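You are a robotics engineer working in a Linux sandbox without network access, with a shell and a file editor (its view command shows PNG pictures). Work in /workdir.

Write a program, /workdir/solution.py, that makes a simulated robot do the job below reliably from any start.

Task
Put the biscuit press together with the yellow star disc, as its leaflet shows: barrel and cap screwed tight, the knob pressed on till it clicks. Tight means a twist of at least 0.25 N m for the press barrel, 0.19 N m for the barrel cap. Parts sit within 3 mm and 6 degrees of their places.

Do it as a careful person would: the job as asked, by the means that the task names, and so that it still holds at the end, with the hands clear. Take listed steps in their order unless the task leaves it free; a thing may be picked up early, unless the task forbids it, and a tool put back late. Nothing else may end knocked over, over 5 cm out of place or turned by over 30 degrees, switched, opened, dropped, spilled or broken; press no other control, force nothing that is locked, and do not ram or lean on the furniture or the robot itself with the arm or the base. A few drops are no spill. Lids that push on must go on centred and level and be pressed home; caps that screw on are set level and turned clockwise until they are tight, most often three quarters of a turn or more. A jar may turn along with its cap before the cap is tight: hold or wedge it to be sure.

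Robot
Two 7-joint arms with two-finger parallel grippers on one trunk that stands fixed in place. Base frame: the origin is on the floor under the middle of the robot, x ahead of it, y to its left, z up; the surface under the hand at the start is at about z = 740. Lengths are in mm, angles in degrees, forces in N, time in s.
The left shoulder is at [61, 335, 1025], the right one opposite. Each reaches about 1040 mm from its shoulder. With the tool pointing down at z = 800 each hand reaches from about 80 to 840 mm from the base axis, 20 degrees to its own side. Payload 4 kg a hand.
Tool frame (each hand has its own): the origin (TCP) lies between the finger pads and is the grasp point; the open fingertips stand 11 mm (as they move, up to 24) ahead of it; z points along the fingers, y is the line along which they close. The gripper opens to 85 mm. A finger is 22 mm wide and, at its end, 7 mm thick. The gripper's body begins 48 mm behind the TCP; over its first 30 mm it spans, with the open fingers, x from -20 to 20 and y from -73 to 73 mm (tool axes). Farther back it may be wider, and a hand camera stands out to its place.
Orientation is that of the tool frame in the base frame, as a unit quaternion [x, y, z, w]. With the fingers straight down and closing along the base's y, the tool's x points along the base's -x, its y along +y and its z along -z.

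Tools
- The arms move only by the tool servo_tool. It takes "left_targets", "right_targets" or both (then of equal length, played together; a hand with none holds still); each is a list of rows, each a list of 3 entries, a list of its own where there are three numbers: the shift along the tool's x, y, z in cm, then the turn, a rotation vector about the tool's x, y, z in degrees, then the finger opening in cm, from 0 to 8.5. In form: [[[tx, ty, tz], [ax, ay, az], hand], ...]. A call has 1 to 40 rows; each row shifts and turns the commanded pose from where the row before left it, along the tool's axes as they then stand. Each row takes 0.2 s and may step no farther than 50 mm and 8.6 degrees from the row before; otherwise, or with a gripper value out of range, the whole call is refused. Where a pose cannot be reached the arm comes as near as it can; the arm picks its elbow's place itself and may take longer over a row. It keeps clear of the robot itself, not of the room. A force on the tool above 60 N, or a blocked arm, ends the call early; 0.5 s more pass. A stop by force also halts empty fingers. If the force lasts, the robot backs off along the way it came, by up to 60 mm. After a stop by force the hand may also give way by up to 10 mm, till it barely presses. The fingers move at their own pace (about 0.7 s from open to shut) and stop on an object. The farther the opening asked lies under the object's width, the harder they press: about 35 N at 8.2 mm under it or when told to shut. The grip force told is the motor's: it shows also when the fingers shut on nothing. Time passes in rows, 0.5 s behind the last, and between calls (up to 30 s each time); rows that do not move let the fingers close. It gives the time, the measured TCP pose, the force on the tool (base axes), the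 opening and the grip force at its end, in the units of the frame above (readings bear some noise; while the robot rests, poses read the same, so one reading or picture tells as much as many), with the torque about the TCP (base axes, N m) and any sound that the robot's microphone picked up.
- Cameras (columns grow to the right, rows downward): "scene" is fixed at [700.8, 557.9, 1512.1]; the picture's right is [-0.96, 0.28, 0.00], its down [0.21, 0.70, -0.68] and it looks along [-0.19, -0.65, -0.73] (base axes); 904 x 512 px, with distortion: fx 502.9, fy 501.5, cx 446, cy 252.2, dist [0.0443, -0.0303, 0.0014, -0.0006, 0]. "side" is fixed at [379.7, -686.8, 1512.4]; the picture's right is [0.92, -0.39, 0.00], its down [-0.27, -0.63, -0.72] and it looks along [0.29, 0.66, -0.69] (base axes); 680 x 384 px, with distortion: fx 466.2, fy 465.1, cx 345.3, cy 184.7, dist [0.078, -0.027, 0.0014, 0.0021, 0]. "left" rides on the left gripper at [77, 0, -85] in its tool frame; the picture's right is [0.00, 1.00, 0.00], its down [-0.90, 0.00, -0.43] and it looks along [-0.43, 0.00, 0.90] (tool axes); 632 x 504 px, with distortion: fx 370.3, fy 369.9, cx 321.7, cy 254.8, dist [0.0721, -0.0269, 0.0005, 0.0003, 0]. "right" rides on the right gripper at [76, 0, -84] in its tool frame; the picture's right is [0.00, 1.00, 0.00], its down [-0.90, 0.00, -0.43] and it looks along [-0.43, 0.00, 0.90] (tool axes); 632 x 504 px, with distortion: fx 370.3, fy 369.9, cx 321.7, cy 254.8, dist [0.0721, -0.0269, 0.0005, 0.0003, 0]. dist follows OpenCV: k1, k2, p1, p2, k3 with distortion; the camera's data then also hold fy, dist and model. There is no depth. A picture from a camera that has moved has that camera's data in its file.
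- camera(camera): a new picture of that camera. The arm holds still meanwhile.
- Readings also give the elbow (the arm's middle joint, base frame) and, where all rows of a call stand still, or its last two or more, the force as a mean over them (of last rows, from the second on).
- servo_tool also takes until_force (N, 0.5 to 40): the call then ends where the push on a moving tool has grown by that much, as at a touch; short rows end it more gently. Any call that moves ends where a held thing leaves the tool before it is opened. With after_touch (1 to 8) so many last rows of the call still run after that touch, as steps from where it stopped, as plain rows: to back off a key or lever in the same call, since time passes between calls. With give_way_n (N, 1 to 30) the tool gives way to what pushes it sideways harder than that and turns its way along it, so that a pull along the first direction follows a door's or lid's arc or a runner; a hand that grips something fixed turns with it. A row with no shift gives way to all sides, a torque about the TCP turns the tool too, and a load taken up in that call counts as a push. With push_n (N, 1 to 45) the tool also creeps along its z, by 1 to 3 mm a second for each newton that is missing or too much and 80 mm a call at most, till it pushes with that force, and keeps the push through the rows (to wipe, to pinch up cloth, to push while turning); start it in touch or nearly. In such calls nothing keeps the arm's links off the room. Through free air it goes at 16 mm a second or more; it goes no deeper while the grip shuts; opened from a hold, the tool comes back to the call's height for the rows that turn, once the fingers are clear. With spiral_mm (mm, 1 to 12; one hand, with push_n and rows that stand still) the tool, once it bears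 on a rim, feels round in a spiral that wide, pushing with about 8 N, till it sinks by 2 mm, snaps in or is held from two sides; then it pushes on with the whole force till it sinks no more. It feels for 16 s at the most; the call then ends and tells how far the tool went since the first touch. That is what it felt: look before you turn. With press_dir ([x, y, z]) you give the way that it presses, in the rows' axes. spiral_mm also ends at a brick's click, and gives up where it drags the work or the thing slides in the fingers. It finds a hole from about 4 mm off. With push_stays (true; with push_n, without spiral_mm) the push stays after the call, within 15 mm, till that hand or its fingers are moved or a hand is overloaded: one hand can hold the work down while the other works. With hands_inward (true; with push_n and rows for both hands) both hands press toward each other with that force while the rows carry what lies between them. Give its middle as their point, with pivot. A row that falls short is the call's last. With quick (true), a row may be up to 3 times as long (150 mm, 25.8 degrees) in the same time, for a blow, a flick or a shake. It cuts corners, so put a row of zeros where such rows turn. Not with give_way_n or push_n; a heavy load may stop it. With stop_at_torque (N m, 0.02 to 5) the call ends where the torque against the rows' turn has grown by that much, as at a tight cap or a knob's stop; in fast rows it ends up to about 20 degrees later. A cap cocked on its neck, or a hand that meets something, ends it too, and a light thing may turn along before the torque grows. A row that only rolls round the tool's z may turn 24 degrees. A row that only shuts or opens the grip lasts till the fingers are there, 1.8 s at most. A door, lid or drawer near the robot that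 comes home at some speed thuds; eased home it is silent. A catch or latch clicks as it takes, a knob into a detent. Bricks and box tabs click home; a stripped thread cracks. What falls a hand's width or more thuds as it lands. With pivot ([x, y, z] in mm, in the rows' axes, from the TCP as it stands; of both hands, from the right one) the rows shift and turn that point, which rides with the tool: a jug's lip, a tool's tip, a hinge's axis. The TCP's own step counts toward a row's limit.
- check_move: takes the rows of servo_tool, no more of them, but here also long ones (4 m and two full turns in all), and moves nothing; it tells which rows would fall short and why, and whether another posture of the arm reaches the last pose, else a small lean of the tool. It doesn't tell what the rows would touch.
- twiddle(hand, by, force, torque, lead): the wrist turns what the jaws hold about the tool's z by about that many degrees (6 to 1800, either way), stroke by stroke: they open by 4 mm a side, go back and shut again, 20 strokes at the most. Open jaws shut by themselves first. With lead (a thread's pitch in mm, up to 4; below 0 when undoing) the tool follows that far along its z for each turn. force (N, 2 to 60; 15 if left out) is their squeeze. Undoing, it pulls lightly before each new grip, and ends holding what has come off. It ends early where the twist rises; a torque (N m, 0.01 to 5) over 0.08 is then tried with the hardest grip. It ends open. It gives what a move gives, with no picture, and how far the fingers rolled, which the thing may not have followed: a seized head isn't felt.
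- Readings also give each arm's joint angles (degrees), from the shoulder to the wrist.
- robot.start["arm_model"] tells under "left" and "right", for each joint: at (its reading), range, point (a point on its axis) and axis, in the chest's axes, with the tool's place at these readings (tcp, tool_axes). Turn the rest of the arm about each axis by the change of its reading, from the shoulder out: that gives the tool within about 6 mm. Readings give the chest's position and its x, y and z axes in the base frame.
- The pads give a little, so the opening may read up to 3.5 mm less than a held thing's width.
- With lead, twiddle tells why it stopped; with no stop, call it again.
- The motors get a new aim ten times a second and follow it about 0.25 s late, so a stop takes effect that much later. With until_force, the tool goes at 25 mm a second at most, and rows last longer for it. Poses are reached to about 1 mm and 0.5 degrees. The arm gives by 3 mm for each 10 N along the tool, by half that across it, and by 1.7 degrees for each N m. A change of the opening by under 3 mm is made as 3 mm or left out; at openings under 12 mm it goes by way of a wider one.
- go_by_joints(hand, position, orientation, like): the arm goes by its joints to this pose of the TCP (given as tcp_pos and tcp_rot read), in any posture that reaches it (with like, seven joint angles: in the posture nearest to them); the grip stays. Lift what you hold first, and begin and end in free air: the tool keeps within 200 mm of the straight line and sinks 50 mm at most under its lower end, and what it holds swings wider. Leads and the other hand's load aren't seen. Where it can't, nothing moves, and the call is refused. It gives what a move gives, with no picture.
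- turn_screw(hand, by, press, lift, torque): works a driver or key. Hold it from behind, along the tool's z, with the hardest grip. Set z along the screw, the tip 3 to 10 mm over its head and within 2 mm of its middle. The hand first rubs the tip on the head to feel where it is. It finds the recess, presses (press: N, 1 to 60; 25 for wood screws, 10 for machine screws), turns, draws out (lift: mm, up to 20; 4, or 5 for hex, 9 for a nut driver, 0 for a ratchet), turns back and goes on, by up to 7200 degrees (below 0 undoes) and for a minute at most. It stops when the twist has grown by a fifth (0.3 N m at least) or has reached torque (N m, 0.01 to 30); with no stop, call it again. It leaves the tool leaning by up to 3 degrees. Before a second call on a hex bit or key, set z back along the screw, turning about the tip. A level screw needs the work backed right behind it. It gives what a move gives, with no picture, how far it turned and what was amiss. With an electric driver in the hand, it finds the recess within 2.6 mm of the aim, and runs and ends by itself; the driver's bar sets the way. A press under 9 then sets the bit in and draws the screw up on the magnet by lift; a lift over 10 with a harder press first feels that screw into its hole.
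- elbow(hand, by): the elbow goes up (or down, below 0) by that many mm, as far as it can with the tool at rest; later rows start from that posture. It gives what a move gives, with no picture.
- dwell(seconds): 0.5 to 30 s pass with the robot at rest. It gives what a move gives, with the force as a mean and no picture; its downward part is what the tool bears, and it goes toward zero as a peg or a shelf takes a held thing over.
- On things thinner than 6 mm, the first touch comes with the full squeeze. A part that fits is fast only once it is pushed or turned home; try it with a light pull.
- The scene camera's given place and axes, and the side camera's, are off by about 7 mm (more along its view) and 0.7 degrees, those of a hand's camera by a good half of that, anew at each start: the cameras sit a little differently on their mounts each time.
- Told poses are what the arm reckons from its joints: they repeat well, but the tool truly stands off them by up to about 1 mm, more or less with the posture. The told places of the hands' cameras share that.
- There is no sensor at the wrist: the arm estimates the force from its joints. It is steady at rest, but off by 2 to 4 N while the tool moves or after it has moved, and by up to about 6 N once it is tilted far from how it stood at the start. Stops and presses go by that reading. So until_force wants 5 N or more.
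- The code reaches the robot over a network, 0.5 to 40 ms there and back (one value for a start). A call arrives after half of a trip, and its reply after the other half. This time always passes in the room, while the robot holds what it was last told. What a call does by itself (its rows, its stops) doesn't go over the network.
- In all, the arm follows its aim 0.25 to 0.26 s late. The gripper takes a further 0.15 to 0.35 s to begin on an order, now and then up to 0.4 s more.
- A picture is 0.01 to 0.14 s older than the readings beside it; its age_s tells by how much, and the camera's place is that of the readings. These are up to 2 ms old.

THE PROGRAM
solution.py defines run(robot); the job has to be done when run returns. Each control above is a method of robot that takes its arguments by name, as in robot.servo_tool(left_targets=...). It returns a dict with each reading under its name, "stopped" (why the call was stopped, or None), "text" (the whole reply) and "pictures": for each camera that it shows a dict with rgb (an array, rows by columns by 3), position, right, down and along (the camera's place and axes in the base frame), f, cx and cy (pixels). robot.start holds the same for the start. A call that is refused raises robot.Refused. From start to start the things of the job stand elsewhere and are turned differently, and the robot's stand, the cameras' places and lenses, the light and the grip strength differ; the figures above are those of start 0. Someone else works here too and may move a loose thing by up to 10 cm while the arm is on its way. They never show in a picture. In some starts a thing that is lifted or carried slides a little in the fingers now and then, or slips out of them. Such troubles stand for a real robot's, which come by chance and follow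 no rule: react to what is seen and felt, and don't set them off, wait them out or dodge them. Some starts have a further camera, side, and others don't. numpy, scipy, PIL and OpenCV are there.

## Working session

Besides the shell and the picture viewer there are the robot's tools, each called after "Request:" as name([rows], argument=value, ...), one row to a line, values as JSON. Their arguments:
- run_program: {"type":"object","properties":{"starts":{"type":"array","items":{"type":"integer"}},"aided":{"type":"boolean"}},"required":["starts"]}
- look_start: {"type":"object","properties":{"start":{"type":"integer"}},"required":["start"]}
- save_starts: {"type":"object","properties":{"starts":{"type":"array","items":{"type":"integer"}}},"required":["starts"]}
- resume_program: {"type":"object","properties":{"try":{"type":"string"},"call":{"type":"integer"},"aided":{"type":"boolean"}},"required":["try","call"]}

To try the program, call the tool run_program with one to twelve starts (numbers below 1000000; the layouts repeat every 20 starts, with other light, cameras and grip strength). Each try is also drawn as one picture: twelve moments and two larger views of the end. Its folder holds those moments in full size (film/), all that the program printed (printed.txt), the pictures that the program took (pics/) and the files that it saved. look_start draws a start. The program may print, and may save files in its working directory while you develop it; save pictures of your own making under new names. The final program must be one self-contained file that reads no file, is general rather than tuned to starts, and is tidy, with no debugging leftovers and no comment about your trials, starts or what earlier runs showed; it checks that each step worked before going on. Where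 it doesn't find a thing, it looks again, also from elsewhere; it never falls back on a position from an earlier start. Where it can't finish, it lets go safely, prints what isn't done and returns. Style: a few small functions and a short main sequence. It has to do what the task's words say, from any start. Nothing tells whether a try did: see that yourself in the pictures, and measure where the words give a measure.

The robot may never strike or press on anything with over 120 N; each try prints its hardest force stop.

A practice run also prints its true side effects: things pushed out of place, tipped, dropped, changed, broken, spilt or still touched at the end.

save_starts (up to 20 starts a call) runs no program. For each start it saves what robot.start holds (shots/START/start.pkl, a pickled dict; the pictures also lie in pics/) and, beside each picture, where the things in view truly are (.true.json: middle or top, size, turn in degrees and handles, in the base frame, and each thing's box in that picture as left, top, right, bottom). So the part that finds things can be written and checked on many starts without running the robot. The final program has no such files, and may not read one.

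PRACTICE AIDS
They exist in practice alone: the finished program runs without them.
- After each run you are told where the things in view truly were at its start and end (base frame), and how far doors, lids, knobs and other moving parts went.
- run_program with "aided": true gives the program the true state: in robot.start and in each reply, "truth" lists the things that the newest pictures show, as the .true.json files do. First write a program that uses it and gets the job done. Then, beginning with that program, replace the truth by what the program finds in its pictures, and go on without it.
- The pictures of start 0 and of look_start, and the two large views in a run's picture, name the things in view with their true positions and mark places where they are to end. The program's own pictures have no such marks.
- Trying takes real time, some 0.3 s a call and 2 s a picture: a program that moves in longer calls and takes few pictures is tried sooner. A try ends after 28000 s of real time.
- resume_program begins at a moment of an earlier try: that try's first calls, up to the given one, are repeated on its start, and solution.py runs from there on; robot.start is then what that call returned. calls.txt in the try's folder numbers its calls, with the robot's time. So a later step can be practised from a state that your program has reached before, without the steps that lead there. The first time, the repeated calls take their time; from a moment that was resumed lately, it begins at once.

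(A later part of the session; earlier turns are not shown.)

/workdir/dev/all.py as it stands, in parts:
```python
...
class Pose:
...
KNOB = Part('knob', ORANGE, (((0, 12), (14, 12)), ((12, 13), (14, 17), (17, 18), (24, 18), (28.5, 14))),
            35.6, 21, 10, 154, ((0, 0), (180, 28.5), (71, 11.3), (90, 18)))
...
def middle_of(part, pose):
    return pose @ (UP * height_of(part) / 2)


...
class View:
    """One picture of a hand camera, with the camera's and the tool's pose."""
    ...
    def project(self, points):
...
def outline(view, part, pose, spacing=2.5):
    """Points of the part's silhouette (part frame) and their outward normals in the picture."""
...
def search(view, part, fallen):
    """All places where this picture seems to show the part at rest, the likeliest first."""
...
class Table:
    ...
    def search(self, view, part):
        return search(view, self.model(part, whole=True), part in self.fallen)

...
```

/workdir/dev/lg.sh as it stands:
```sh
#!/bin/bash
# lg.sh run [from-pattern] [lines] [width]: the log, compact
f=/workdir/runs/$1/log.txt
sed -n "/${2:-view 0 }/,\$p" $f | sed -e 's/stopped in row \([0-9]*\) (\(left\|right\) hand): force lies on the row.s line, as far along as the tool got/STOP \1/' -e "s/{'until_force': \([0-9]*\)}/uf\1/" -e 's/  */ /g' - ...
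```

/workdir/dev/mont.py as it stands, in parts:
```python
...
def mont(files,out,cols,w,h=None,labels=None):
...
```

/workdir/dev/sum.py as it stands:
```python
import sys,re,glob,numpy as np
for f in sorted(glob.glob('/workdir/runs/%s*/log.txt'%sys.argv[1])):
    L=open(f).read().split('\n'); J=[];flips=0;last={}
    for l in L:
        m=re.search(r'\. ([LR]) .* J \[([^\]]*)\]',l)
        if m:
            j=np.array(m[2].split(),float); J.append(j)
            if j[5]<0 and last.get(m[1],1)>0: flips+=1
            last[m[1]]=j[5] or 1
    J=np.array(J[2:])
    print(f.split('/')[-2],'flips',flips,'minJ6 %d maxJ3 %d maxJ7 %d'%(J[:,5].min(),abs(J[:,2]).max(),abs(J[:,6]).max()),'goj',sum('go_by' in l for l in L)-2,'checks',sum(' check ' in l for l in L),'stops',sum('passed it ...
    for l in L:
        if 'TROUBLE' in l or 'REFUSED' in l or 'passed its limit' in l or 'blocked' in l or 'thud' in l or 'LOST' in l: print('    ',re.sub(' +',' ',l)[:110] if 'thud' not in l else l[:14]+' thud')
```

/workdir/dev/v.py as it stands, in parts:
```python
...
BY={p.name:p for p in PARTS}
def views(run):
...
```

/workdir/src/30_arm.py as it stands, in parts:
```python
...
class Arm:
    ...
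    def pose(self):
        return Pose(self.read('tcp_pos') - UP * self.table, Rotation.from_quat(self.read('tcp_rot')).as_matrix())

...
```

```bash
cd /workdir && python3 dev/sum.py 030 | cut -c1-130; dev/lg.sh 030_start123 'does not meet' 200 190 | sed -n '28,110p' | sed 's/ J \[[^]]*\] ez [0-9]*//'
```

```text
030_start108 flips 0 minJ6 29 maxJ3 72 maxJ7 150 goj 0 checks 0 stops 0 hops 0
      100.2 c53 TROUBLE in calibrate the views of the foot do not agree
      226.8 c148 = lose LOST foot [401.4 17. 0. ]
      226.8 c148 TROUBLE in see the foot is not seen where it was
      281.1 c182 TROUBLE in fit_part the barrel does not meet the thread, so its other end goes down
      484.8 c287 = lose LOST knob [723.5 -78.4 0. ]
      484.8 c287 TROUBLE in see the knob is no longer where it was
030_start117 flips 0 minJ6 32 maxJ3 84 maxJ7 144 goj 0 checks 0 stops 0 hops 0
030_start118 flips 0 minJ6 36 maxJ3 66 maxJ7 147 goj 0 checks 0 stops 0 hops 0
030_start119 flips 0 minJ6 32 maxJ3 75 maxJ7 153 goj 0 checks 0 stops 0 hops 0
030_start120 flips 0 minJ6 33 maxJ3 73 maxJ7 153 goj 0 checks 0 stops 0 hops 0
      194.4 c124 TROUBLE in fit_part the barrel does not meet the thread, so its other end goes down
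030_start121 flips 0 minJ6 43 maxJ3 74 maxJ7 148 goj 0 checks 0 stops 0 hops 0
      567.2 c296 TROUBLE in pick the knob does not lie as it did
030_start122 flips 0 minJ6 40 maxJ3 75 maxJ7 144 goj 0 checks 0 stops 0 hops 0
030_start123 flips 0 minJ6 34 maxJ3 76 maxJ7 142 goj 0 checks 0 stops 0 hops 0
      200.8 c123 TROUBLE in fit_part the barrel does not meet the thread, so its other end goes down
      337.6 c228 TROUBLE in insert the barrel does not go in
      345.5 c232 = lose LOST foot [421.4 19. 0. ]
      345.5 c232 TROUBLE in see the foot is no longer where it was
      410.2 c271 TROUBLE in survey the foot is nowhere to be seen
      448.8 c307 TROUBLE in survey the foot is nowhere to be seen
      490.2 c345 TROUBLE in survey the foot is nowhere to be seen
      536.1 c382 TROUBLE in survey the foot is nowhere to be seen
      577.5 c419 TROUBLE in survey the foot is nowhere to be seen
      623.4 c456 TROUBLE in survey the foot is nowhere to be seen
      670.7 c494 TROUBLE in survey the foot is nowhere to be seen
030_start124 flips 0 minJ6 33 maxJ3 77 maxJ7 150 goj 0 checks 0 stops 0 hops 0
      142.5 c78 TROUBLE in insert the yellow disc slipped out of the fingers
      142.5 c78 = lose LOST yellow disc [546.6 -17.8 0. ]
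030_start125 flips 0 minJ6 33 maxJ3 58 maxJ7 150 goj 0 checks 0 stops 0 hops 0
      96.7 c49 TROUBLE in calibrate the views of the foot do not agree
 231.0 c144 . R 1 [497.8 141.8 30. ] yaw -40 lean 55.0 w 70.8 F [-1.4, -0.9, 4.1] 
 231.7 c145 . R 1 [497.8 141.8 30. ] yaw -40 lean 55.0 w 70.8 F [-1.4, -0.9, 4.1] 
 233.0 c146 . R 4 [497.4 141.6 75.5] yaw -40 lean 55.0 w 70.8 F [-1.7, -1.2, 0.6] 
 233.0 c146 > pick barrel
 240.2 c148 . R 33 [416.2 210.1 85.8] yaw 140 lean 41.9 w 73.5 F [0.0, -0.5, 2.0] 
 243.1 c149 . R elbow 0 {'by': 300} [416.1 210. 86.5] yaw 140 lean 41.9 w 73.5 F [-0.6, 0.2, 1.0] right hand out of reach, approached as far as the arm can
 243.1 c150 view 28 right
 243.1 c150 = see barrel [508.8 146.7 23.4] score 0.98 share 1.00 err [ 0.4 -0.7 -0.6] true [464.0, 184.0, 764.0] tilt 90 yaw 50.0
 244.2 c151 . R 2 [424.4 216.5 59.3] yaw 141 lean 42.0 w 73.5 F [-0.1, -0.4, 1.1] 
 246.2 c152 . R 7 uf10 [424.3 216.7 32. ] yaw 141 lean 42.0 w 73.5 F [-0.6, -0.6, 1.5] 
 246.2 c153 view 29 right
 246.2 c153 = see barrel [508.5 147.2 23.4] score 0.97 share 1.00 err [ 0.2 -0.2 -0.6] true [464.0, 184.0, 764.0] tilt 90 yaw 50.0
 248.2 c154 . R 1 [424.3 216.8 32.3] yaw 141 lean 42.0 w 46.0 F [-0.6, -0.5, 1.6] 
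 249.0 c155 . R 1 [424.3 216.8 32.3] yaw 141 lean 42.0 w 46.0 F [-0.6, -0.5, 1.5] 
 250.1 c156 . R 3 [424.2 216.7 57.6] yaw 141 lean 42.0 w 46.0 F [-0.1, -0.4, 1.0] 
 256.7 c158 . R 29 [413.6 119.1 158.6] yaw -45 lean 47.8 w 46.0 F [-1.3, -0.7, 1.2] 
 256.7 c159 view 30 right
 256.7 c159 > measure_hold 
 256.7 c159 = measure_hold barrel moved [-2.1 -0.3 -0.6] (underside [-0.3 0. -2.6]) turned [-0.1 1.5 0.2] scores 0.62 0.52 0.64 0.46 0.43 0.53 0.25 0.22 0.31 0.60 0.12 0.10 0.27 0.23 err [ 0
 256.7 c159 = see foot [421.4 19. 0. ] score 1.00 share 0.82 err [ 0.4 -0. 0.2] true [421.0, 19.0, 752.0] tilt 0 yaw 64.0
 258.4 c160 . R 4 [414.1 26. 143.9] yaw -45 lean 49.8 w 46.0 F [0.2, -0.1, -0.3] 
 259.6 c161 . R 3 uf10 [414.4 26.6 135. ] yaw -45 lean 49.4 w 46.0 F [-0.5, -0.7, 1.8] 
 261.5 c162 . R 8 uf6 [414.5 26.9 130.9] yaw -45 lean 49.3 w 46.0 F [0.3, -0.3, 1.9] STOP 7
 262.9 c163 . R 6 uf6 [414.5 27. 130.9] yaw -45 lean 49.3 w 46.0 F [0.3, 0.0, 2.1] STOP 4
 263.9 c164 . R 2 [414.6 27.1 134.6] yaw -45 lean 49.4 w 46.0 F [-0.9, -1.3, -0.1] 
 264.8 c165 . R 2 uf10 [414.6 27. 134.5] yaw -45 lean 49.4 w 46.0 F [-0.9, -1.3, 0.0] 
 265.7 c166 . R 2 [416. 27. 134.4] yaw -45 lean 49.4 w 46.0 F [-0.2, -0.2, 0.0] 
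 266.6 c167 . R 2 [416.1 27.1 135.1] yaw -45 lean 49.4 w 46.0 F [-0.7, 0.1, 0.3] 
 267.5 c168 . R 2 [414.6 26.8 134.8] yaw -45 lean 49.4 w 46.0 F [-0.2, -0.8, -0.1] 
 268.5 c169 . R 2 [415.9 26.2 134.7] yaw -45 lean 49.4 w 46.0 F [-1.2, 0.3, 0.7] 
 269.4 c170 . R 2 [415.9 26.3 134.7] yaw -45 lean 49.4 w 46.0 F [-1.0, 0.4, 0.8] 
 270.3 c171 . R 2 [415.3 27.4 134.8] yaw -45 lean 49.7 w 46.0 F [-0.4, -0.7, 0.6] 
 272.1 c172 . R 8 uf6 [415.2 27.6 131. ] yaw -45 lean 49.7 w 46.0 F [-0.5, -1.0, 2.1] STOP 6
 273.5 c173 . R 6 uf6 [415.2 27.6 131. ] yaw -45 lean 49.7 w 46.0 F [-0.5, -1.4, 2.4] STOP 4
 274.4 c174 . R 2 [415. 27.4 134.2] yaw -45 lean 49.7 w 46.0 F [-1.1, -0.9, 0.3] 
 275.4 c175 . R 2 uf10 [414.3 28.3 135.2] yaw -45 lean 49.6 w 46.0 F [-1.6, -0.7, 0.0] 
 277.0 c176 . R 8 uf6 [414.8 27.9 130.8] yaw -45 lean 49.7 w 46.0 F [-0.6, 0.0, 3.4] STOP 6
 278.4 c177 . R 5 uf6 [414.8 27.9 130.8] yaw -45 lean 49.7 w 46.0 F [-1.0, 0.7, 3.4] STOP 4
 279.3 c178 . R 2 [414.8 28. 135. ] yaw -45 lean 49.6 w 46.0 F [-1.2, -1.9, -1.9] 
 280.3 c179 . R 2 uf10 [413.4 27.6 134.3] yaw -45 lean 49.6 w 46.0 F [0.6, -1.4, 0.0] 
 282.0 c180 . R 8 uf6 [413.2 27.2 131. ] yaw -45 lean 49.6 w 46.0 F [-0.8, -0.7, 2.8] STOP 6
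 283.3 c181 . R 6 uf6 [413.2 27.3 131. ] yaw -45 lean 49.6 w 46.0 F [-0.3, -0.7, 3.0] STOP 4
 284.2 c182 . R 2 [412.8 27.3 134.2] yaw -45 lean 49.6 w 46.0 F [-0.6, -1.7, -1.4] 
 285.2 c183 . R 2 uf10 [413.7 26. 135.2] yaw -45 lean 49.6 w 46.0 F [-0.6, 0.1, -1.3] 
 286.1 c184 . R 2 [413.6 25.9 134.9] yaw -45 lean 49.5 w 46.0 F [-0.6, 0.0, -1.3] 
 287.7 c185 . R 8 uf6 [413.4 26.2 131. ] yaw -45 lean 49.5 w 46.0 F [0.1, -0.8, 2.2] STOP 6
 289.1 c186 . R 6 uf6 [413.4 26.3 131. ] yaw -45 lean 49.5 w 46.0 F [0.0, -1.0, 2.7] STOP 4
 290.0 c187 . R 2 [413.1 25.9 134.3] yaw -45 lean 49.6 w 46.0 F [-0.4, 0.2, -0.2] 
 291.0 c188 . R 2 uf10 [414.4 25.2 134.6] yaw -45 lean 49.6 w 46.0 F [-0.5, 0.7, -0.7] 
 292.7 c189 . R 8 uf6 [414.4 25.4 131. ] yaw -45 lean 49.6 w 46.0 F [0.1, -1.9, 2.0] STOP 6
 294.1 c190 . R 6 uf6 [414.5 25.4 131. ] yaw -45 lean 49.6 w 46.0 F [0.0, -0.5, 2.5] STOP 4
 295.0 c191 . R 2 [414.4 25.4 134.3] yaw -45 lean 49.6 w 46.0 F [0.5, -0.7, -0.5] 
 296.0 c192 . R 2 uf10 [415.5 25.1 135. ] yaw -45 lean 49.2 w 46.0 F [-0.1, -0.3, -0.1] 
 297.7 c193 . R 8 uf6 [415.7 25.3 130.9] yaw -45 lean 49.2 w 46.0 F [-1.2, -1.1, 2.9] STOP 6
 299.1 c194 . R 6 uf6 [415.7 25.3 130.9] yaw -45 lean 49.2 w 46.0 F [-0.9, -0.9, 2.1] STOP 4
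 300.1 c195 . R 2 [415.7 25.4 134.5] yaw -45 lean 49.2 w 46.0 F [0.0, -0.5, -0.2] 
 301.0 c196 . R 2 uf10 [415.3 28.7 135.1] yaw -46 lean 49.8 w 46.0 F [-0.5, -1.2, -0.8] 
 302.5 c197 . R 8 uf6 [415.4 28.8 130.8] yaw -46 lean 49.7 w 46.0 F [0.4, -1.2, 3.1] STOP 5
 303.8 c198 . R 5 uf6 [415.5 28.9 130.8] yaw -45 lean 49.7 w 46.0 F [-0.8, -1.2, 2.3] STOP 4
 304.8 c199 . R 2 [415.7 28.8 134.6] yaw -46 lean 49.7 w 46.0 F [-0.5, -0.4, -0.5] 
 305.7 c200 . R 2 uf10 [413.4 29. 134.3] yaw -45 lean 49.3 w 46.0 F [0.8, -2.1, -0.5] 
 306.6 c201 . R 2 [413.6 29.1 135.2] yaw -45 lean 49.3 w 46.0 F [0.5, -2.8, -0.5] 
 308.1 c202 . R 8 uf6 [413.6 29.2 130.8] yaw -45 lean 49.3 w 46.0 F [-0.9, -2.4, 4.5] STOP 5
 309.4 c203 . R 5 uf6 [413.6 29.2 130.8] yaw -45 lean 49.3 w 46.0 F [-1.4, -1.3, 4.4] STOP 4
 310.3 c204 . R 2 [413.6 29.2 134.6] yaw -45 lean 49.3 w 46.0 F [0.4, -0.6, -0.4] 
 311.3 c205 . R 2 uf10 [411.9 26.6 134.3] yaw -45 lean 49.7 w 46.0 F [0.3, -0.3, 1.2] 
 312.2 c206 . R 2 [412. 26.5 135.1] yaw -45 lean 49.7 w 46.0 F [-0.7, 0.0, 1.6] 
 313.1 c207 . R 2 [411.2 27.2 134.8] yaw -45 lean 49.7 w 46.0 F [-0.6, 0.2, 2.0] 
 315.0 c208 . R 8 uf6 [411.4 27.6 130.9] yaw -45 lean 49.6 w 46.0 F [-0.1, -0.2, 2.5] STOP 7
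 316.3 c209 . R 6 uf6 [411.3 27.5 130.9] yaw -45 lean 49.6 w 46.0 F [0.4, -0.3, 2.8] STOP 4
 317.2 c210 . R 2 [411.4 26.7 134.1] yaw -45 lean 49.6 w 46.0 F [-0.5, -1.1, 0.2] 
 318.2 c211 . R 2 uf10 [412.8 24.6 135. ] yaw -45 lean 49.8 w 46.0 F [-1.0, -0.3, 0.3] 
 319.1 c212 . R 2 [412.7 24.6 134.9] yaw -45 lean 49.7 w 46.0 F [-1.0, -0.4, 0.3] 
 320.0 c213 . R 2 [412.7 24.6 135. ] yaw -45 lean 49.7 w 46.0 F [-1.0, -0.4, 0.4] 
 320.9 c214 . R 2 [413.3 25.2 134.6] yaw -45 lean 49.7 w 46.0 F [-2.2, -0.5, -0.2] 
 322.7 c215 . R 8 uf6 [413.1 25.8 130.7] yaw -45 lean 49.7 w 46.0 F [-0.8, 0.6, 2.5] STOP 6
 324.0 c216 . R 6 uf6 [413.1 25.9 130.7] yaw -45 lean 49.7 w 46.0 F [-0.6, 0.3, 2.3] STOP 4
 324.9 c217 . R 2 [413.2 25.9 134.6] yaw -45 lean 49.6 w 46.0 F [0.4, 0.8, 0.6] 
 325.9 c218 . R 2 uf10 [414.5 23.6 135.6] yaw -45 lean 49.1 w 46.0 F [1.3, -0.3, -1.4] 
 326.8 c219 . R 2 [416.1 23.8 134.8] yaw -45 lean 49.2 w 46.0 F [-0.2, -2.2, -0.5] 
 328.3 c220 . R 8 uf6 [416. 23.7 130.8] yaw -45 lean 49.1 w 46.0 F [0.8, -1.1, 3.3] STOP 5
 329.7 c221 . R 6 uf6 [416.1 23.8 130.8] yaw -45 lean 49.0 w 46.0 F [1.1, -2.3, 4.1] STOP 5
 330.6 c222 . R 2 [416.3 23.7 134.6] yaw -45 lean 49.1 w 46.0 F [0.9, -2.1, -0.5] 
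```

```bash
cd /workdir && export OMP_NUM_THREADS=1 OPENBLAS_NUM_THREADS=1; grep -n "measure_hold barrel" runs/030_start123/log.txt | cut -c1-330; dev/lg.sh 030_start123 'does not go in' 40 220 | sed 's/ J \[[^]]*\] ez [0-9]*//'; cat dev/v.py; cd dev; python3 v.py 030_start123 30 31 32 33
```

```text
141: 177.7 c106      = measure_hold barrel moved [-1.8 -0.4 -0.5] (underside [ 0.3 -0.1 -2.9]) turned [-0.1  1.8  0.1] scores 0.64 0.52 0.65 0.52 0.48 0.55 0.26 0.27 0.42 0.53 0.11 0.20 0.18 0.20 err [ 0.  -0.3  1.9] true [418.0, 114.0, 847.0] tilt 180 yaw 135.0
207: 256.7 c159      = measure_hold barrel moved [-2.1 -0.3 -0.6] (underside [-0.3  0.  -2.6]) turned [-0.1  1.5  0.2] scores 0.62 0.52 0.64 0.46 0.43 0.53 0.25 0.22 0.31 0.60 0.12 0.10 0.27 0.23 err [ 0.1 -0.1  2.2] true [420.0, 113.0, 847.0] tilt 1 yaw 146.0
288: 345.5 c232      = measure_hold barrel moved [ 1.4 -0.   1.1] (underside [ 0.9 -0.2  1.7]) turned [ 0.1 -0.5 -0.1] scores 0.81 err [-0.6  0.1  0.8] true [426.0, -78.0, 846.0] tilt 1 yaw -34.0
495: 680.8 c498    = measure_hold barrel moved [ 5.6  0.8 -0.8] (underside [ 1.3 -0.6  3.8]) turned [ 0.5 -3.5 -0.6] scores 0.54 0.66 0.48 0.46 0.52 0.57 0.21 0.27 0.19 0.28 0.15 0.24 0.16 0.20 err [-0.9  1.1 -3.1] true [500.0, 40.0, 825.0] tilt 1 yaw 131.0
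 337.6 c228 TROUBLE in insert the barrel does not go in
 337.6 c228 > withdraw 
 339.1 c229 . R 5 [416.4 26.3 199.6] yaw -45 lean 49.8 w 46.0 F [-1.4, -1.0, -1.4] 
 339.1 c229 > fit_part barrel
 339.1 c229 > place_foot 
 339.1 c229 > insert barrel
 345.5 c231 . R 29 [432.5 -84.5 157.5] yaw 135 lean 49.6 w 46.0 F [-2.4, 0.8, 0.1] 
 345.5 c232 view 31 right
 345.5 c232 = lose LOST foot [421.4 19. 0. ]
 345.5 c232 > measure_hold 
 345.5 c232 = measure_hold barrel moved [ 1.4 -0. 1.1] (underside [ 0.9 -0.2 1.7]) turned [ 0.1 -0.5 -0.1] scores 0.81 err [-0.6 0.1 0.8] true [426.0, -78.0, 846.0] tilt 1 yaw -34.0
 345.5 c232 TROUBLE in see the foot is no longer where it was
 345.5 c232 > withdraw 
 347.3 c233 . R 5 [432.4 -84.6 222. ] yaw 135 lean 49.5 w 46.0 F [-2.0, -0.9, -0.9] 
 347.3 c233 > survey 
 353.0 c234 . R 25 [ 438.7 -499.6 273.9] yaw -120 lean 0.3 w 46.0 F [-0.6, 0.1, 0.3] 
 356.7 c236 . L 15 [426.7 -12.9 298.1] yaw 100 lean 0.2 w 84.8 F [0.5, 0.9, -0.2] 
 356.7 c237 view 32 left
 358.9 c239 . L 7 [ 610. -120. 274.5] yaw 100 lean 29.9 w 84.8 F [-0.4, -1.5, -0.2] 
 358.9 c240 view 33 left
 361.8 c242 . L 10 [605. 109.7 300.2] yaw 40 lean 0.5 w 84.8 F [0.7, -0.5, -1.1] 
 361.8 c243 view 34 left
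 364.7 c245 . L 10 [ 397.4 -129.8 281.4] yaw 40 lean 15.0 w 84.8 F [0.4, -0.7, -0.1] 
 364.7 c246 view 35 left
 368.3 c248 . L 13 [679.5 46.3 274. ] yaw 120 lean 30.0 w 84.8 F [-1.0, -1.9, -0.4] 
 368.3 c249 view 36 left
 371.7 c251 . L 11 [ 519.4 -279.4 275.2] yaw 100 lean 30.1 w 84.8 F [-0.1, -2.2, 0.9] 
 371.7 c252 view 37 left
 375.6 c254 . L 15 [511. 240.6 300.4] yaw 180 lean 0.1 w 84.8 F [-0.1, -1.8, 0.0] 
 375.6 c255 view 38 left
 381.9 c257 . L 28 [ 572.9 -269.6 242.6] yaw -20 lean 29.8 w 84.8 F [0.5, 0.2, -0.5] 
 381.9 c258 view 39 left
 387.6 c260 . L 23 [706. 290.5 293.9] yaw 140 lean 15.4 w 84.8 F [0.6, -1.6, 0.1] 
 387.6 c261 view 40 left
 392.0 c263 . L 18 [311.4 -12.5 302.3] yaw 20 lean 0.3 w 84.8 F [-1.8, -0.2, -0.1] 
 393.4 c264 . L elbow 0 {'by': 300} [311.2 -12.7 302.3] yaw 20 lean 0.5 w 84.8 F [-1.1, 0.2, 0.1] left hand out of reach, approached as far as the arm can: row 1
 393.4 c265 view 41 left
 401.4 c267 . L 36 [598.9 -65.6 243.3] yaw -80 lean 29.9 w 84.8 F [-0.7, -1.4, 0.6] 
 401.4 c268 view 42 left
 410.2 c270 . L 39 [523.6 130.9 281.7] yaw -0 lean 15.2 w 84.8 F [0.0, -0.9, -0.5] 
"""Loads the logged views of a run."""
from load import *
import pickle, mont
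BY={p.name:p for p in PARTS}
def views(run):
    out=[]
    for e in pickle.load(open(f'/workdir/runs/{run}/views.pkl','rb')):
        rgb=cv2.imdecode(np.frombuffer(e['png'],np.uint8),1)
        arm=types.SimpleNamespace(table=e['table'],camera_error=Pose(*e['error']),mount=Pose(*e['mount']),opening=e['w'],camera_doubt=e['doubt'])
        v=View(dict(e['pic'],rgb=rgb),arm); v.raw=rgb; v.e=e
        v.places={BY[k]:Pose(*q) for k,q in e['places'].items()}; v.part=BY.get(e['part']); v.hold=Pose(*e['hold']) if e['hold'] else None
        out.append(v)
    return out
def show(run,ns,cols=3,w=632):
    V=views(run); ims=[]
    for n in ns:
        v=V[n]; items=[(p,q) for p,q in v.places.items() if in_view(v,p,q)>0.3]+([(v.part,v.tool@v.hold)] if v.part else [])
        ims.append(overlay(v,items,mask=False))
    mont.mont(ims,'/workdir/dev/m1.png',cols,w,int(w*504/632),ns)
if __name__=='__main__':
    show(sys.argv[1],[int(a) for a in sys.argv[2:]])
```

View /workdir/dev/m1.png

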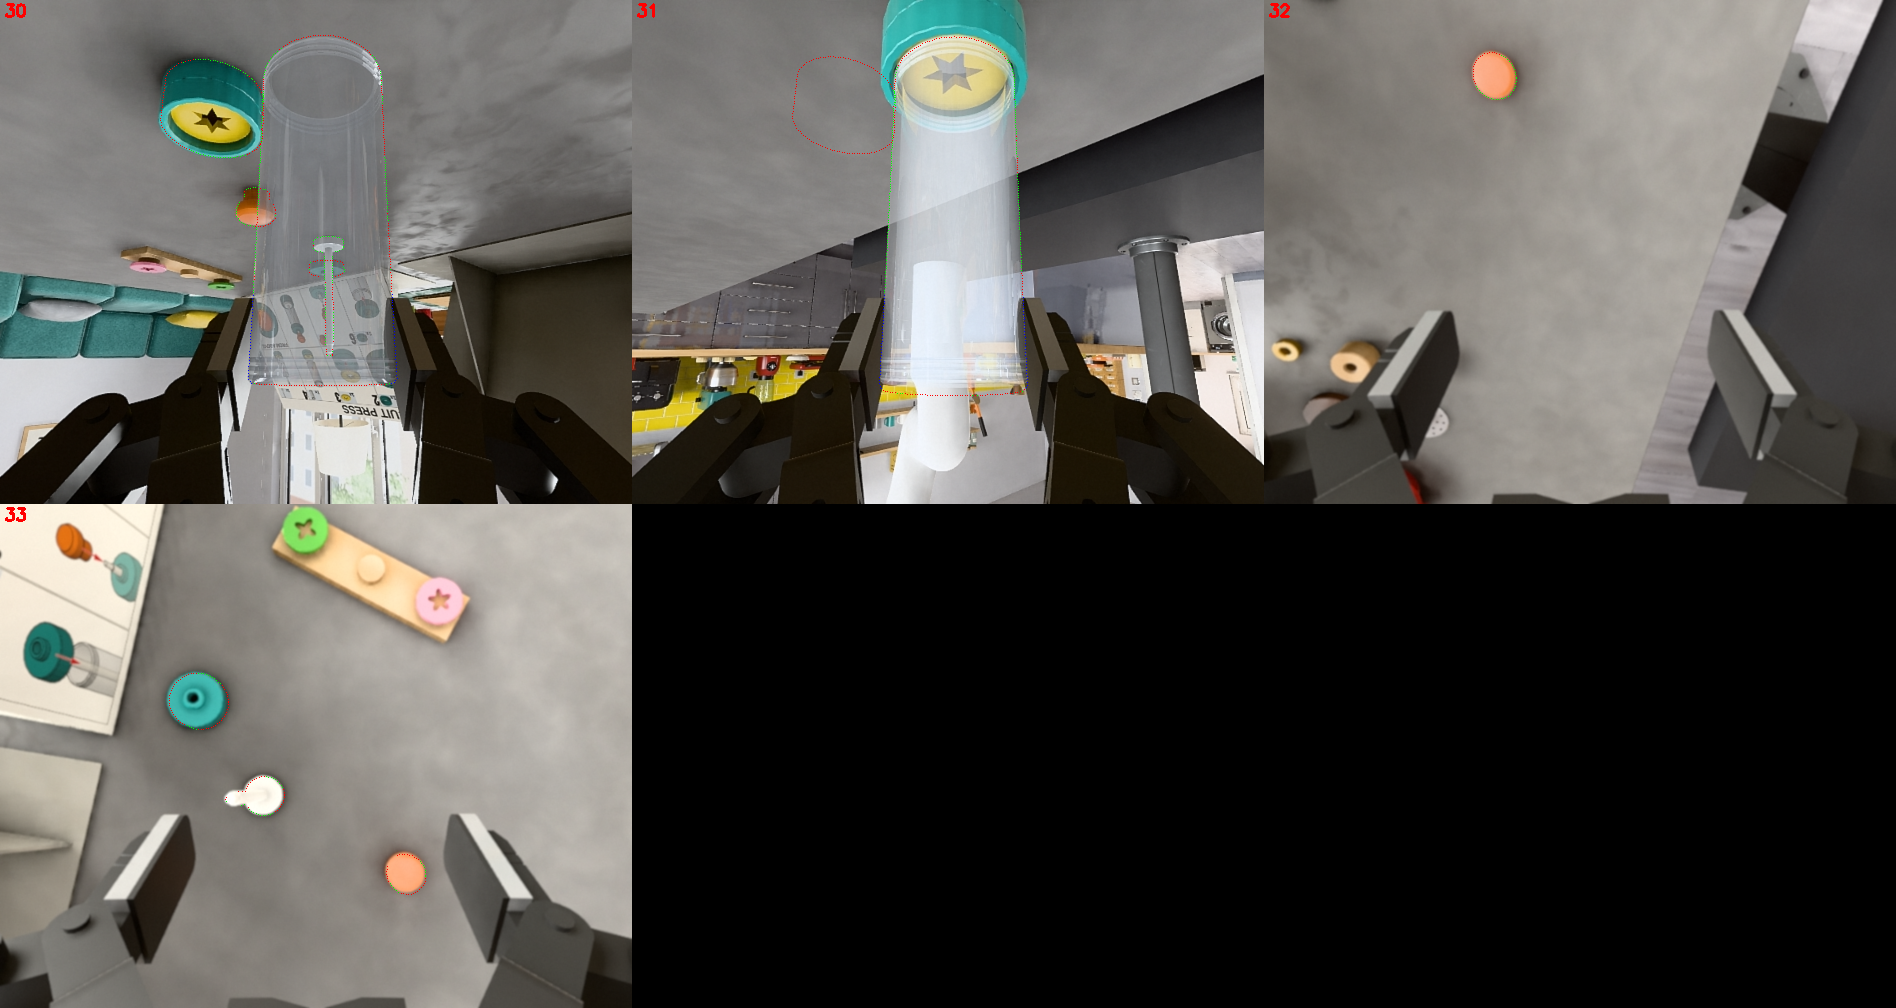

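```bash
cd /workdir && cat > dev/hops.py <<'E'
import sys,re,glob,collections
R=collections.defaultdict(list)
for f in sorted(glob.glob('/workdir/runs/%s*/log.txt'%sys.argv[1])):
    part=None
    for l in open(f):
        m=re.search(r'> insert (.*)',l)
        if m: part=m[1].strip(); n=0; err=''
        if '= measure_hold' in l and part:
            n=0; e=re.search(r'scores ([\d. ]*) err \[([^\]]*)\]',l); err='s%.2f z%s'%(max(map(float,e[1].split())),e[2].split()[2]) if e else ''
        if "'until_force': 6" in l: n=locals().get('n',0)+1
        if '> feel_top' in l and part: last=[f.split('/')[-2][-3:],n,err]; R[part].append(last); part=None; want=True
        if '= feel_top' in l and locals().get('want'): last.append(l.split()[-1]); want=False
for p,v in R.items(): print(p,'; '.join('%s n%d %s off %s'%tuple(x) for x in v if len(x)==4))
E
python3 dev/hops.py '0[23][2-40]'
```

```text
yellow disc 100 n0 s0.85 z-0.7 off -0.3; 101 n0 s0.85 z-1.6 off 0.0; 102 n0 s0.80 z-1.7 off -0.1; 104 n0 s0.85 z-1. off 0.0; 107 n0 s0.92 z-0.9 off -0.3; 108 n0 s0.85 z-0.5 off 0.0; 109 n0 s0.85 z-1.8 off 0.0; 116 n0 s0.88 z-0.7 off -0.2; 103 n0 s0.91 z-1.2 off -0.2; 106 n0 s0.79 z0.2 off 0.1; 107 n0 s0.91 z-0.8 off 0.0; 109 n0 s0.81 z-1.2 off -0.1; 112 n0 s0.82 z-1.6 off 0.1; 108 n0 s0.84 z-1.5 off -0.3; 110 n0 s0.84 z-1.2 off -0.1; 111 n0 s0.82 z-1.6 off -0.4; 113 n0 s0.84 z-0.9 off -0.1; 114 n0 s0.84 z-1.3 off -0.4; 115 n0 s0.84 z-1.9 off 0.1; 108 n0 s0.84 z-0.9 off -0.1; 117 n0 s0.80 z-1.5 off 0.0; 118 n0 s0.84 z-1.4 off -0.1; 119 n0 s0.90 z-0.8 off 0.0; 120 n0 s0.85 z-1. off -0.1; 121 n0 s0.80 z-1.2 off -0.2; 122 n0 s0.83 z-1.6 off -0.1; 123 n0 s0.86 z-1. off 0.1; 124 n0 s0.87 z-0.9 off -0.1; 125 n0 s0.85 z-0.9 off -0.1
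barrel 100 n1 s0.91 z-0.7 off 5.0; 101 n1 s0.90 z-1.5 off 5.3; 102 n1 s0.92 z-0.2 off 5.0; 104 n1 s0.93 z-0.4 off 0.3; 107 n1 s0.94 z-0.2 off -0.0; 108 n1 s0.93 z-0.1 off 0.3; 109 n1 s0.93 z-0.6 off 0.2; 103 n1 s0.80 z-0.2 off 0.0; 103 n13 s0.44 z1.2 off 5.2; 106 n1 s0.92 z-0.2 off 0.3; 106 n1 s0.93 z-0.3 off 5.4; 107 n1 s0.85 z1.1 off 0.3; 107 n1 s0.81 z-0.1 off 5.3; 109 n1 s0.89 z-0.8 off 0.4; 109 n1 s0.65 z-0.1 off 4.9; 112 n7 s0.69 z-0.2 off 0.5; 112 n1 s0.89 z0.1 off 5.1; 108 n1 s0.66 z0.3 off 0.1; 110 n1 s0.86 z-0.4 off 0.3; 110 n1 s0.65 z0.9 off 5.6; 111 n1 s0.85 z-0.5 off 0.4; 111 n1 s0.88 z-0.4 off 5.2; 113 n1 s0.88 z-0.2 off 0.2; 113 n1 s0.81 z-0.5 off 5.3; 114 n1 s0.95 z-0.4 off 5.0; 115 n1 s0.82 z2.1 off 0.4; 115 n1 s0.86 z-0.2 off 5.1; 108 n1 s0.83 z0.4 off 0.3; 108 n1 s0.89 z-1.1 off 5.3; 117 n1 s0.52 z-0.6 off 5.3; 118 n1 s0.78 z1.1 off 5.3; 119 n3 s0.79 z1.3 off 5.3; 120 n1 s0.76 z1.4 off 0.4; 120 n1 s0.85 z-0.6 off 5.3; 121 n7 s0.50 z1.6 off 5.4; 122 n1 s0.77 z-0.4 off 5.1; 123 n1 s0.65 z1.9 off 0.4; 124 n1 s0.61 z1.7 off 5.2; 125 n1 s0.84 z0.6 off 5.2
plunger 100 n1 s0.81 z0.3 off 0.0; 101 n1 s0.82 z2.1 off 0.0; 102 n1 s0.78 z1.3 off -0.2; 103 n1 s0.73 z-0. off -0.1; 106 n1 s0.83 z1.3 off -0.3; 107 n1 s0.80 z-0.4 off 0.0; 109 n1 s0.93 z0.7 off 0.1; 112 n1 s0.80 z4. off -0.5; 110 n1 s0.79 z5. off -0.3; 111 n1 s0.77 z1.3 off -0.2; 113 n1 s0.78 z0.3 off 0.1; 114 n1 s0.78 z3.1 off -0.1; 115 n1 s0.79 z0.7 off -0.1; 108 n1 s0.80 z-0.3 off -0.3; 117 n1 s0.84 z1.2 off 0.1; 118 n1 s0.81 z0.8 off -0.1; 119 n1 s0.82 z2.2 off 0.0; 120 n1 s0.84 z1.3 off -0.5; 121 n1 s0.76 z-0.5 off -0.1; 122 n1 s0.83 z0.1 off 0.0; 124 n1 s0.72 z-1.4 off -0.3; 125 n1 s0.80 z1.3 off 0.3
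cap 100 n1 s0.93 z-0.3 off 5.6; 101 n1 s0.95 z-0.8 off 5.7; 102 n1 s0.95 z-0.3 off 5.3; 103 n1 s0.94 z-0.7 off 5.6; 106 n1 s0.83 z-0.6 off 5.4; 107 n1 s0.95 z-0.9 off 5.3; 109 n1 s0.92 z-0.9 off 5.7; 112 n1 s0.94 z-0.5 off 5.4; 110 n1 s0.95 z-1.3 off 5.4; 111 n1 s0.92 z-1.3 off 5.6; 113 n1 s0.92 z-1.3 off 5.6; 114 n1 s0.95 z0. off 5.3; 115 n1 s0.95 z-0.9 off 5.7; 108 n1 s0.93 z-0.4 off 5.4; 117 n1 s0.93 z-0.7 off 5.6; 118 n1 s0.94 z-0.8 off 5.5; 119 n1 s0.94 z-0.5 off 5.8; 120 n1 s0.95 z-1.3 off 5.2; 121 n1 s0.93 z-1.1 off 5.3; 122 n1 s0.91 z-1.7 off 5.6; 124 n1 s0.93 z-0.6 off 5.5; 125 n1 s0.95 z-0.5 off 5.8
knob 100 n5 s0.76 z-2.7 off 1.1; 101 n1 s0.87 z-2.7 off 1.4; 102 n10 s0.79 z-4.5 off 1.1; 103 n1 s0.79 z-1.8 off 1.1; 106 n6 s0.76 z-2. off 1.1; 107 n1 s0.86 z-1.1 off 1.2; 109 n1 s0.71 z-1.9 off 1.6; 112 n1 s0.78 z-1.7 off 1.5; 110 n21 s0.81 z-2. off 1.1; 111 n1 s0.80 z-1.6 off 1.2; 113 n1 s0.78 z-2.9 off 1.4; 114 n1 s0.76 z-2.3 off 1.4; 115 n1 s0.77 z-2.5 off 1.3; 108 n1 s0.84 z-1.7 off 1.3; 117 n1 s0.82 z-2.7 off 1.5; 118 n2 s0.79 z-2.1 off 1.4; 119 n1 s0.77 z-1. off 1.3; 120 n1 s0.74 z-1.4 off 1.3; 121 n1 s0.82 z-2.8 off 1.4; 122 n1 s0.83 z-3.1 off 1.2; 124 n1 s0.82 z-2.3 off 1.5; 125 n1 s0.58 z-0.3 off 1.6
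```

```bash
cd /workdir && for p in knob barrel; do grep -H "= measure_hold $p" runs/02[24]*/log.txt runs/030*/log.txt | sed -e 's/runs.\(...\)_start\(...\).log.txt:.*measure_hold [a-z]* moved/\1 \2/' -e 's/  */ /g' -e 's/true \[[^]]*\]//' -e 's/scores \(....\)[0-9. ]*err/s\1 err/' -e 's/yaw.*//' -e 's/underside //'; echo; done
```

```text
022 103 [-0.4 0.6 1.6] ([-0.7 0.5 1.6]) turned [ 0. -0.6 -0. ] s0.77 err [-1. -0.2 -1.8]  tilt 0 
022 106 [-3.2 -0.7 1.7] ([-3.4 -0.7 1.7]) turned [ 0. -0.4 0. ] s0.75 err [ 0.9 -0.1 -2. ]  tilt 1 
022 107 [-0.2 0.9 0.8] ([-0.4 0.9 0.7]) turned [-0.1 -0.7 -0. ] s0.86 err [-0.2 1.3 -1.1]  tilt 0 
022 109 [-0.5 0. 1.4] ([-0.4 -0. 1.4]) turned [0.2 0.2 0. ] s0.71 err [ 1.1 -1.5 -1.9]  tilt 0 
022 112 [-1.8 -0.3 2. ] ([-2.1 -0.4 2. ]) turned [ 0.1 -0.8 -0. ] s0.77 err [ 0.8 -1.7 -1.7]  tilt 0 
024 110 [-1.8 0.8 1.8] ([-2. 0.7 1.8]) turned [ 0.1 -0.7 -0. ] s0.81 err [ 1.3 -0.9 -2. ]  tilt 0 
024 111 [-1.7 0.8 1.1] ([-1.9 0.8 1.1]) turned [ 0.1 -0.7 0. ] s0.75 err [ 1. 0.7 -1.6]  tilt 0 
024 113 [ 0. -0.6 2.8] ([-1.2 -0.6 2.6]) turned [ 0.1 -3.3 0. ] s0.77 err [-0.1 -2.5 -2.9]  tilt 0 
024 114 [-1.7 0.1 1.5] ([-1.7 0.1 1.5]) turned [ 0.1 -0.1 -0. ] s0.75 err [ 0.3 1.4 -2.3]  tilt 0 
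024 115 [-0.5 0.5 2.3] ([-0.6 0.5 2.3]) turned [ 0. -0.3 -0. ] s0.76 err [-0.5 -0.9 -2.5]  tilt 0 
030 108 [-0.4 -0.6 1.1] ([-0.8 -0.5 1.1]) turned [-0.1 -1. 0. ] s0.84 err [-0.1 -1.2 -1.7]  tilt 0 
030 117 [0.2 0.5 2.1] ([-0. 0.6 2.1]) turned [-0.4 -0.7 0. ] s0.82 err [-1. 2.1 -2.7]  tilt 1 
030 118 [0.1 1.1 2. ] ([-0.1 1.2 2. ]) turned [-0.2 -0.5 0. ] s0.78 err [-0. 3. -2.1]  tilt 0 
030 119 [-0.7 1.1 1.2] ([-1. 1. 1.2]) turned [ 0.2 -0.8 -0. ] s0.74 err [ 0.5 -0.5 -1. ]  tilt 1 
030 120 [-0.7 0.6 1.5] ([-0.9 0.5 1.5]) turned [ 0.2 -0.6 0. ] s0.74 err [-0.8 0.1 -1.4]  tilt 0 
030 121 [-0. 1. 1.8] ([-0.2 1. 1.8]) turned [-0.1 -0.4 -0. ] s0.82 err [ 0.2 0.8 -2.8]  tilt 0 
030 122 [-0.1 -0.5 3.1] ([-1.2 -0.5 2.9]) turned [-0. -2.9 -0. ] s0.83 err [-0.2 -2.7 -3.1]  tilt 0 
030 124 [-1. -0.1 2.4] ([-1.2 -0.1 2.4]) turned [ 0. -0.5 -0. ] s0.82 err [-0.5 1.2 -2.3]  tilt 0 
030 125 [ 0. -0.9 -0.3] ([-0.1 -0.9 -0.2]) turned [ 0.1 -0.4 -0. ] s0.57 err [-1. -0.4 -0.3]  tilt 0 

022 103 [0.7 0.5 0.6] ([0.4 2. 0.9]) turned [-0.6 -0.2 0.6] s0.80 err [-0.2 -0.2 -0.2]  tilt 179 
022 103 [-4.1 -0.2 2.3] ([-0.5 -0. -2. ]) turned [-0.1 3.1 0.1] s0.44 err [1.5 1.8 1.2]  tilt 0 
022 106 [-2.4 -0.6 -0.8] ([-1.6 0.8 -1.4]) turned [-0.7 0.6 0.5] s0.92 err [-0.4 -1.7 -0.2]  tilt 179 
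022 106 [ 0.3 -0. -0.2] ([-0.5 0.3 -1.1]) turned [-0.1 -0.7 -0.1] s1.00 err [-0.2 -1. 0.8]  tilt 0 
022 106 [ 0.4 0. -0.4] ([ 0.2 -0.3 -0.3]) turned [ 0.1 -0.1 -0.1] s0.93 err [-0.4 -0.2 -0.3]  tilt 0 
022 107 [-0.3 0.7 0.7] ([ 0.8 0.9 -0.5]) turned [-0.1 0.9 0.1] s0.85 err [-0.4 1.4 1.1]  tilt 180 
022 107 [ 0.3 -1.2 -1. ] ([ 0. -1.5 -0.8]) turned [ 0.2 -0.2 -0.1] s0.81 err [ 0.3 0.2 -0.1]  tilt 0 
022 109 [-0.2 -0.2 0.7] ([ 0.2 -0.4 0.4]) turned [ 0.1 0.3 -0.1] s0.89 err [ 0.4 -0.7 -0.8]  tilt 180 
022 109 [-1. 0.3 1.3] ([-0.1 0.1 0.3]) turned [ 0.1 0.8 -0.1] s0.65 err [ 0.5 2. -0.1]  tilt 1 
022 112 [-0.6 -0.3 0.8] ([-0.9 -0.4 1.1]) turned [ 0. -0.2 -0. ] s0.69 err [ 1.4 -1.5 -0.2]  tilt 180 
022 112 [0.8 1.1 0.6] ([0.9 0.7 0.5]) turned [ 0.1 0.1 -0.1] s0.89 err [0.8 1.8 0.1]  tilt 0 
024 108 [-0.2 0.9 0.5] ([-0.7 2.1 1. ]) turned [-0.5 -0.4 0.5] s0.66 err [0.5 2.1 0.3]  tilt 179 
024 110 [2.2 0.4 0.5] ([1.6 0.4 0.9]) turned [ 0. -0.4 -0. ] s0.86 err [-0.6 0.9 -0.4]  tilt 180 
024 110 [-2. 0.7 0.3] ([-2.5 0.8 0.8]) turned [-0. -0.4 0. ] s0.65 err [ 1.7 -0.2 0.9]  tilt 0 
024 111 [-0.7 0.5 0.8] ([-0.7 1.2 0.8]) turned [-0.3 -0. 0.2] s0.85 err [-0.5 0.4 -0.5]  tilt 180 
024 111 [-0.2 0.8 0.1] ([-0.2 -0.7 0.2]) turned [0.4 0.1 0.7] s0.90 err [0.1 0.9 0.4]  tilt 0 
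024 111 [-0.7 0.6 0.5] ([-0.6 0.3 0.4]) turned [ 0.2 0.1 -0.1] s0.88 err [ 1. -0. -0.4]  tilt 0 
024 113 [ 1.3 -0.5 -0.1] ([ 0.6 -2.6 0.5]) turned [ 0.8 -0.5 -0.9] s0.88 err [ 0.5 -1.4 -0.2]  tilt 179 
024 113 [-1. 0.3 0.1] ([-1.3 0.4 0.4]) turned [-0.1 -0.2 0.1] s0.81 err [ 1.8 0.9 -0.5]  tilt 0 
024 114 [ 1. -0.8 -0. ] ([ 0.8 -0.8 0.2]) turned [-0. -0.2 0. ] s0.95 err [-0.7 -0.1 -0.4]  tilt 0 
024 115 [-0.5 0.4 0.5] ([ 1.6 0.2 -2. ]) turned [ 0.1 1.8 -0.1] s0.82 err [-1.6 1.2 2.1]  tilt 180 
024 115 [-0.9 -0.9 -1.5] ([-1.5 -0.4 -1. ]) turned [-0.3 -0.5 0.2] s0.86 err [ 0.5 -0.6 -0.2]  tilt 0 
030 108 [0. 0.8 0.4] ([-0.3 2.6 0.7]) turned [-0.7 -0.2 0.7] s0.63 err [1.2 1.9 0.8]  tilt 179 
030 108 [-0.3 0.1 0.3] ([-0. -0.1 0.1]) turned [ 0.1 0.2 -0.1] s0.83 err [0.6 0.6 0.4]  tilt 179 
030 108 [-1.3 0.9 -0.8] ([-2.5 0.8 0.5]) turned [ 0. -1. -0.] s0.89 err [-0.2 0.2 -1.1]  tilt 0 
030 117 [-0.2 0.8 0.9] ([-0. -0.2 0.6]) turned [ 0.4 0.2 -0.4] s0.52 err [ 0.3 1.7 -0.6]  tilt 1 
030 118 [-1.2 -0.8 -0.6] ([-0.3 -1.6 -1.6]) turned [ 0.3 0.8 -0.3] s0.77 err [ 0.8 -0.5 1.1]  tilt 1 
030 119 [-0.5 0.8 0.3] ([ 1. 1.9 -1.3]) turned [-0.4 1.2 0.4] s0.79 err [-0. -0.1 1.3]  tilt 1 
030 120 [-0.1 0.5 -1.1] ([ 0.2 1. -1.4]) turned [-0.2 0.2 0.2] s0.73 err [-0.5 0.2 1.4]  tilt 180 
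030 120 [0.5 0.8 0. ] ([-0.9 1. -1.5]) turned [-0.1 -1.2 -0.1] s0.99 err [0.5 1. 0.8]  tilt 1 
030 120 [ 1.1 0.6 -0.4] ([-0.1 0.3 0.4]) turned [ 0.2 -0.8 -0.1] s0.85 err [-0.3 0.6 -0.6]  tilt 0 
030 121 [-0.1 1. -0.8] ([ 1. 0.3 -2. ]) turned [ 0.3 0.9 -0.3] s0.50 err [-0.6 0.2 1.6]  tilt 0 
030 122 [ 0.2 -0.6 1.6] ([ 0.1 -1. 1.7]) turned [ 0.2 -0.1 -0.2] s0.77 err [ 0.9 -1.5 -0.4]  tilt 0 
030 123 [-1.8 -0.4 -0.5] ([ 0.3 -0.1 -2.9]) turned [-0.1 1.8 0.1] s0.64 err [ 0. -0.3 1.9]  tilt 180 
030 123 [-2.1 -0.3 -0.6] ([-0.3 0. -2.6]) turned [-0.1 1.5 0.2] s0.62 err [ 0.1 -0.1 2.2]  tilt 1 
030 123 [ 1.4 -0. 1.1] ([ 0.9 -0.2 1.7]) turned [ 0.1 -0.5 -0.1] s0.81 err [-0.6 0.1 0.8]  tilt 1 
030 123 [ 5.6 0.8 -0.8] ([ 1.3 -0.6 3.8]) turned [ 0.5 -3.5 -0.6] s0.54 err [-0.9 1.1 -3.1]  tilt 1 
030 124 [ 4.1 -0.2 0.3] ([-0.1 0.1 4.6]) turned [-0.1 -3.4 0.1] s0.48 err [-0.1 -0.1 1.7]  tilt 3 
030 125 [ 1.3 -0.8 -0.3] ([-2.5 -0.8 3.7]) turned [ 0. -3.1 -0. ] s0.84 err [ 0.7 -1.8 0.6]  tilt 2 
```

```bash
cd /workdir/dev && export OMP_NUM_THREADS=1 OPENBLAS_NUM_THREADS=1; grep -n "def overlay" -A22 load.py; cat > t14.py <<'E'
from v import *
import pickle
ims=[];keep=[]
for run in sorted(glob.glob('/workdir/runs/024*')+glob.glob('/workdir/runs/030*')+glob.glob('/workdir/runs/022*')):
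    run=run.split('/')[-1]
    E=pickle.load(open(f'/workdir/runs/{run}/views.pkl','rb'))
    keep+=[dict(e,run=run) for e in E if e['part']]
pickle.dump(keep,open('/tmp/held.pkl','wb')); print(len(keep))
E
python3 t14.py; cat >> v.py <<'E'
def load_view(e):
    rgb=cv2.imdecode(np.frombuffer(e['png'],np.uint8),1)
    arm=types.SimpleNamespace(table=e['table'],camera_error=Pose(*e['error']),mount=Pose(*e['mount']),opening=e['w'],camera_doubt=e['doubt'])
    v=View(dict(e['pic'],rgb=rgb),arm); v.raw=rgb; v.e=e
    v.places={BY[k]:Pose(*q) for k,q in e['places'].items()}; v.part=BY.get(e['part']); v.hold=Pose(*e['hold']) if e['hold'] else None
    return v
E
cat > t15.py <<'E'
from v import *
ims=[];names=[]
for e in pickle.load(open('/tmp/held.pkl','rb')):
    if e['part']=='knob' and e['run'][-3:] in('106','110','113','118','125','121'):
        v=load_view(e); pose=v.tool@v.hold
        c=v.project(middle_of(KNOB,pose)).astype(int); k=3
        im=cv2.resize(v.raw[c[1]-90:c[1]+90,c[0]-90:c[0]+90],None,fx=k,fy=k,interpolation=cv2.INTER_CUBIC)
        pts,n=outline(v,KNOB,pose)
        for u in (v.project(pose@pts)-c+90+0.5)*k: cv2.circle(im,tuple(int(x) for x in u),1,(0,255,0),-1)
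        ims.append(im); names.append(e['run'][-3:])
mont.mont(ims,'/workdir/dev/m1.png',3,540,540,names)
E
python3 t15.py
```

```text
16:def overlay(v,items,crop=None,k=1,mask=True):
17-    im=v.raw[...,::-1].copy()
18-    if mask: im[(v.clear==0)]=im[(v.clear==0)]*0.7+np.array([60,0,0])
19-    x0=y0=0
20-    if crop is not None:
21-        uv=np.concatenate([v.project(p@body_of(part)) for part,p in items]); x0,y0=np.maximum(uv.min(0)-crop,0).astype(int); x1,y1=np.maximum(uv.max(0)+crop,[x0+5,y0+5]).astype(int); im=im[y0:y1,x0:x1]
22-        if im.size==0: return np.zeros((10,10,3),np.uint8)
23-    im=cv2.resize(im,None,fx=k,fy=k,interpolation=cv2.INTER_CUBIC)
24-    for part,p in items:
25-        pts,n,e,seen,sharp=edges(v,part,p,2); uv=v.project(p@pts); good=sharp&(np.abs(misfit(v,p,pts,n,e))<1)
26-        for q,g,s in zip(uv,good,seen):
27-            cv2.circle(im,tuple(int(round(a)) for a in (q-[x0,y0]+0.5)*k-0.5),1 if k>1 else 0,(0,255,0) if g else (0,0,255) if s else (255,0,0),-1)
28-    return im
159
```

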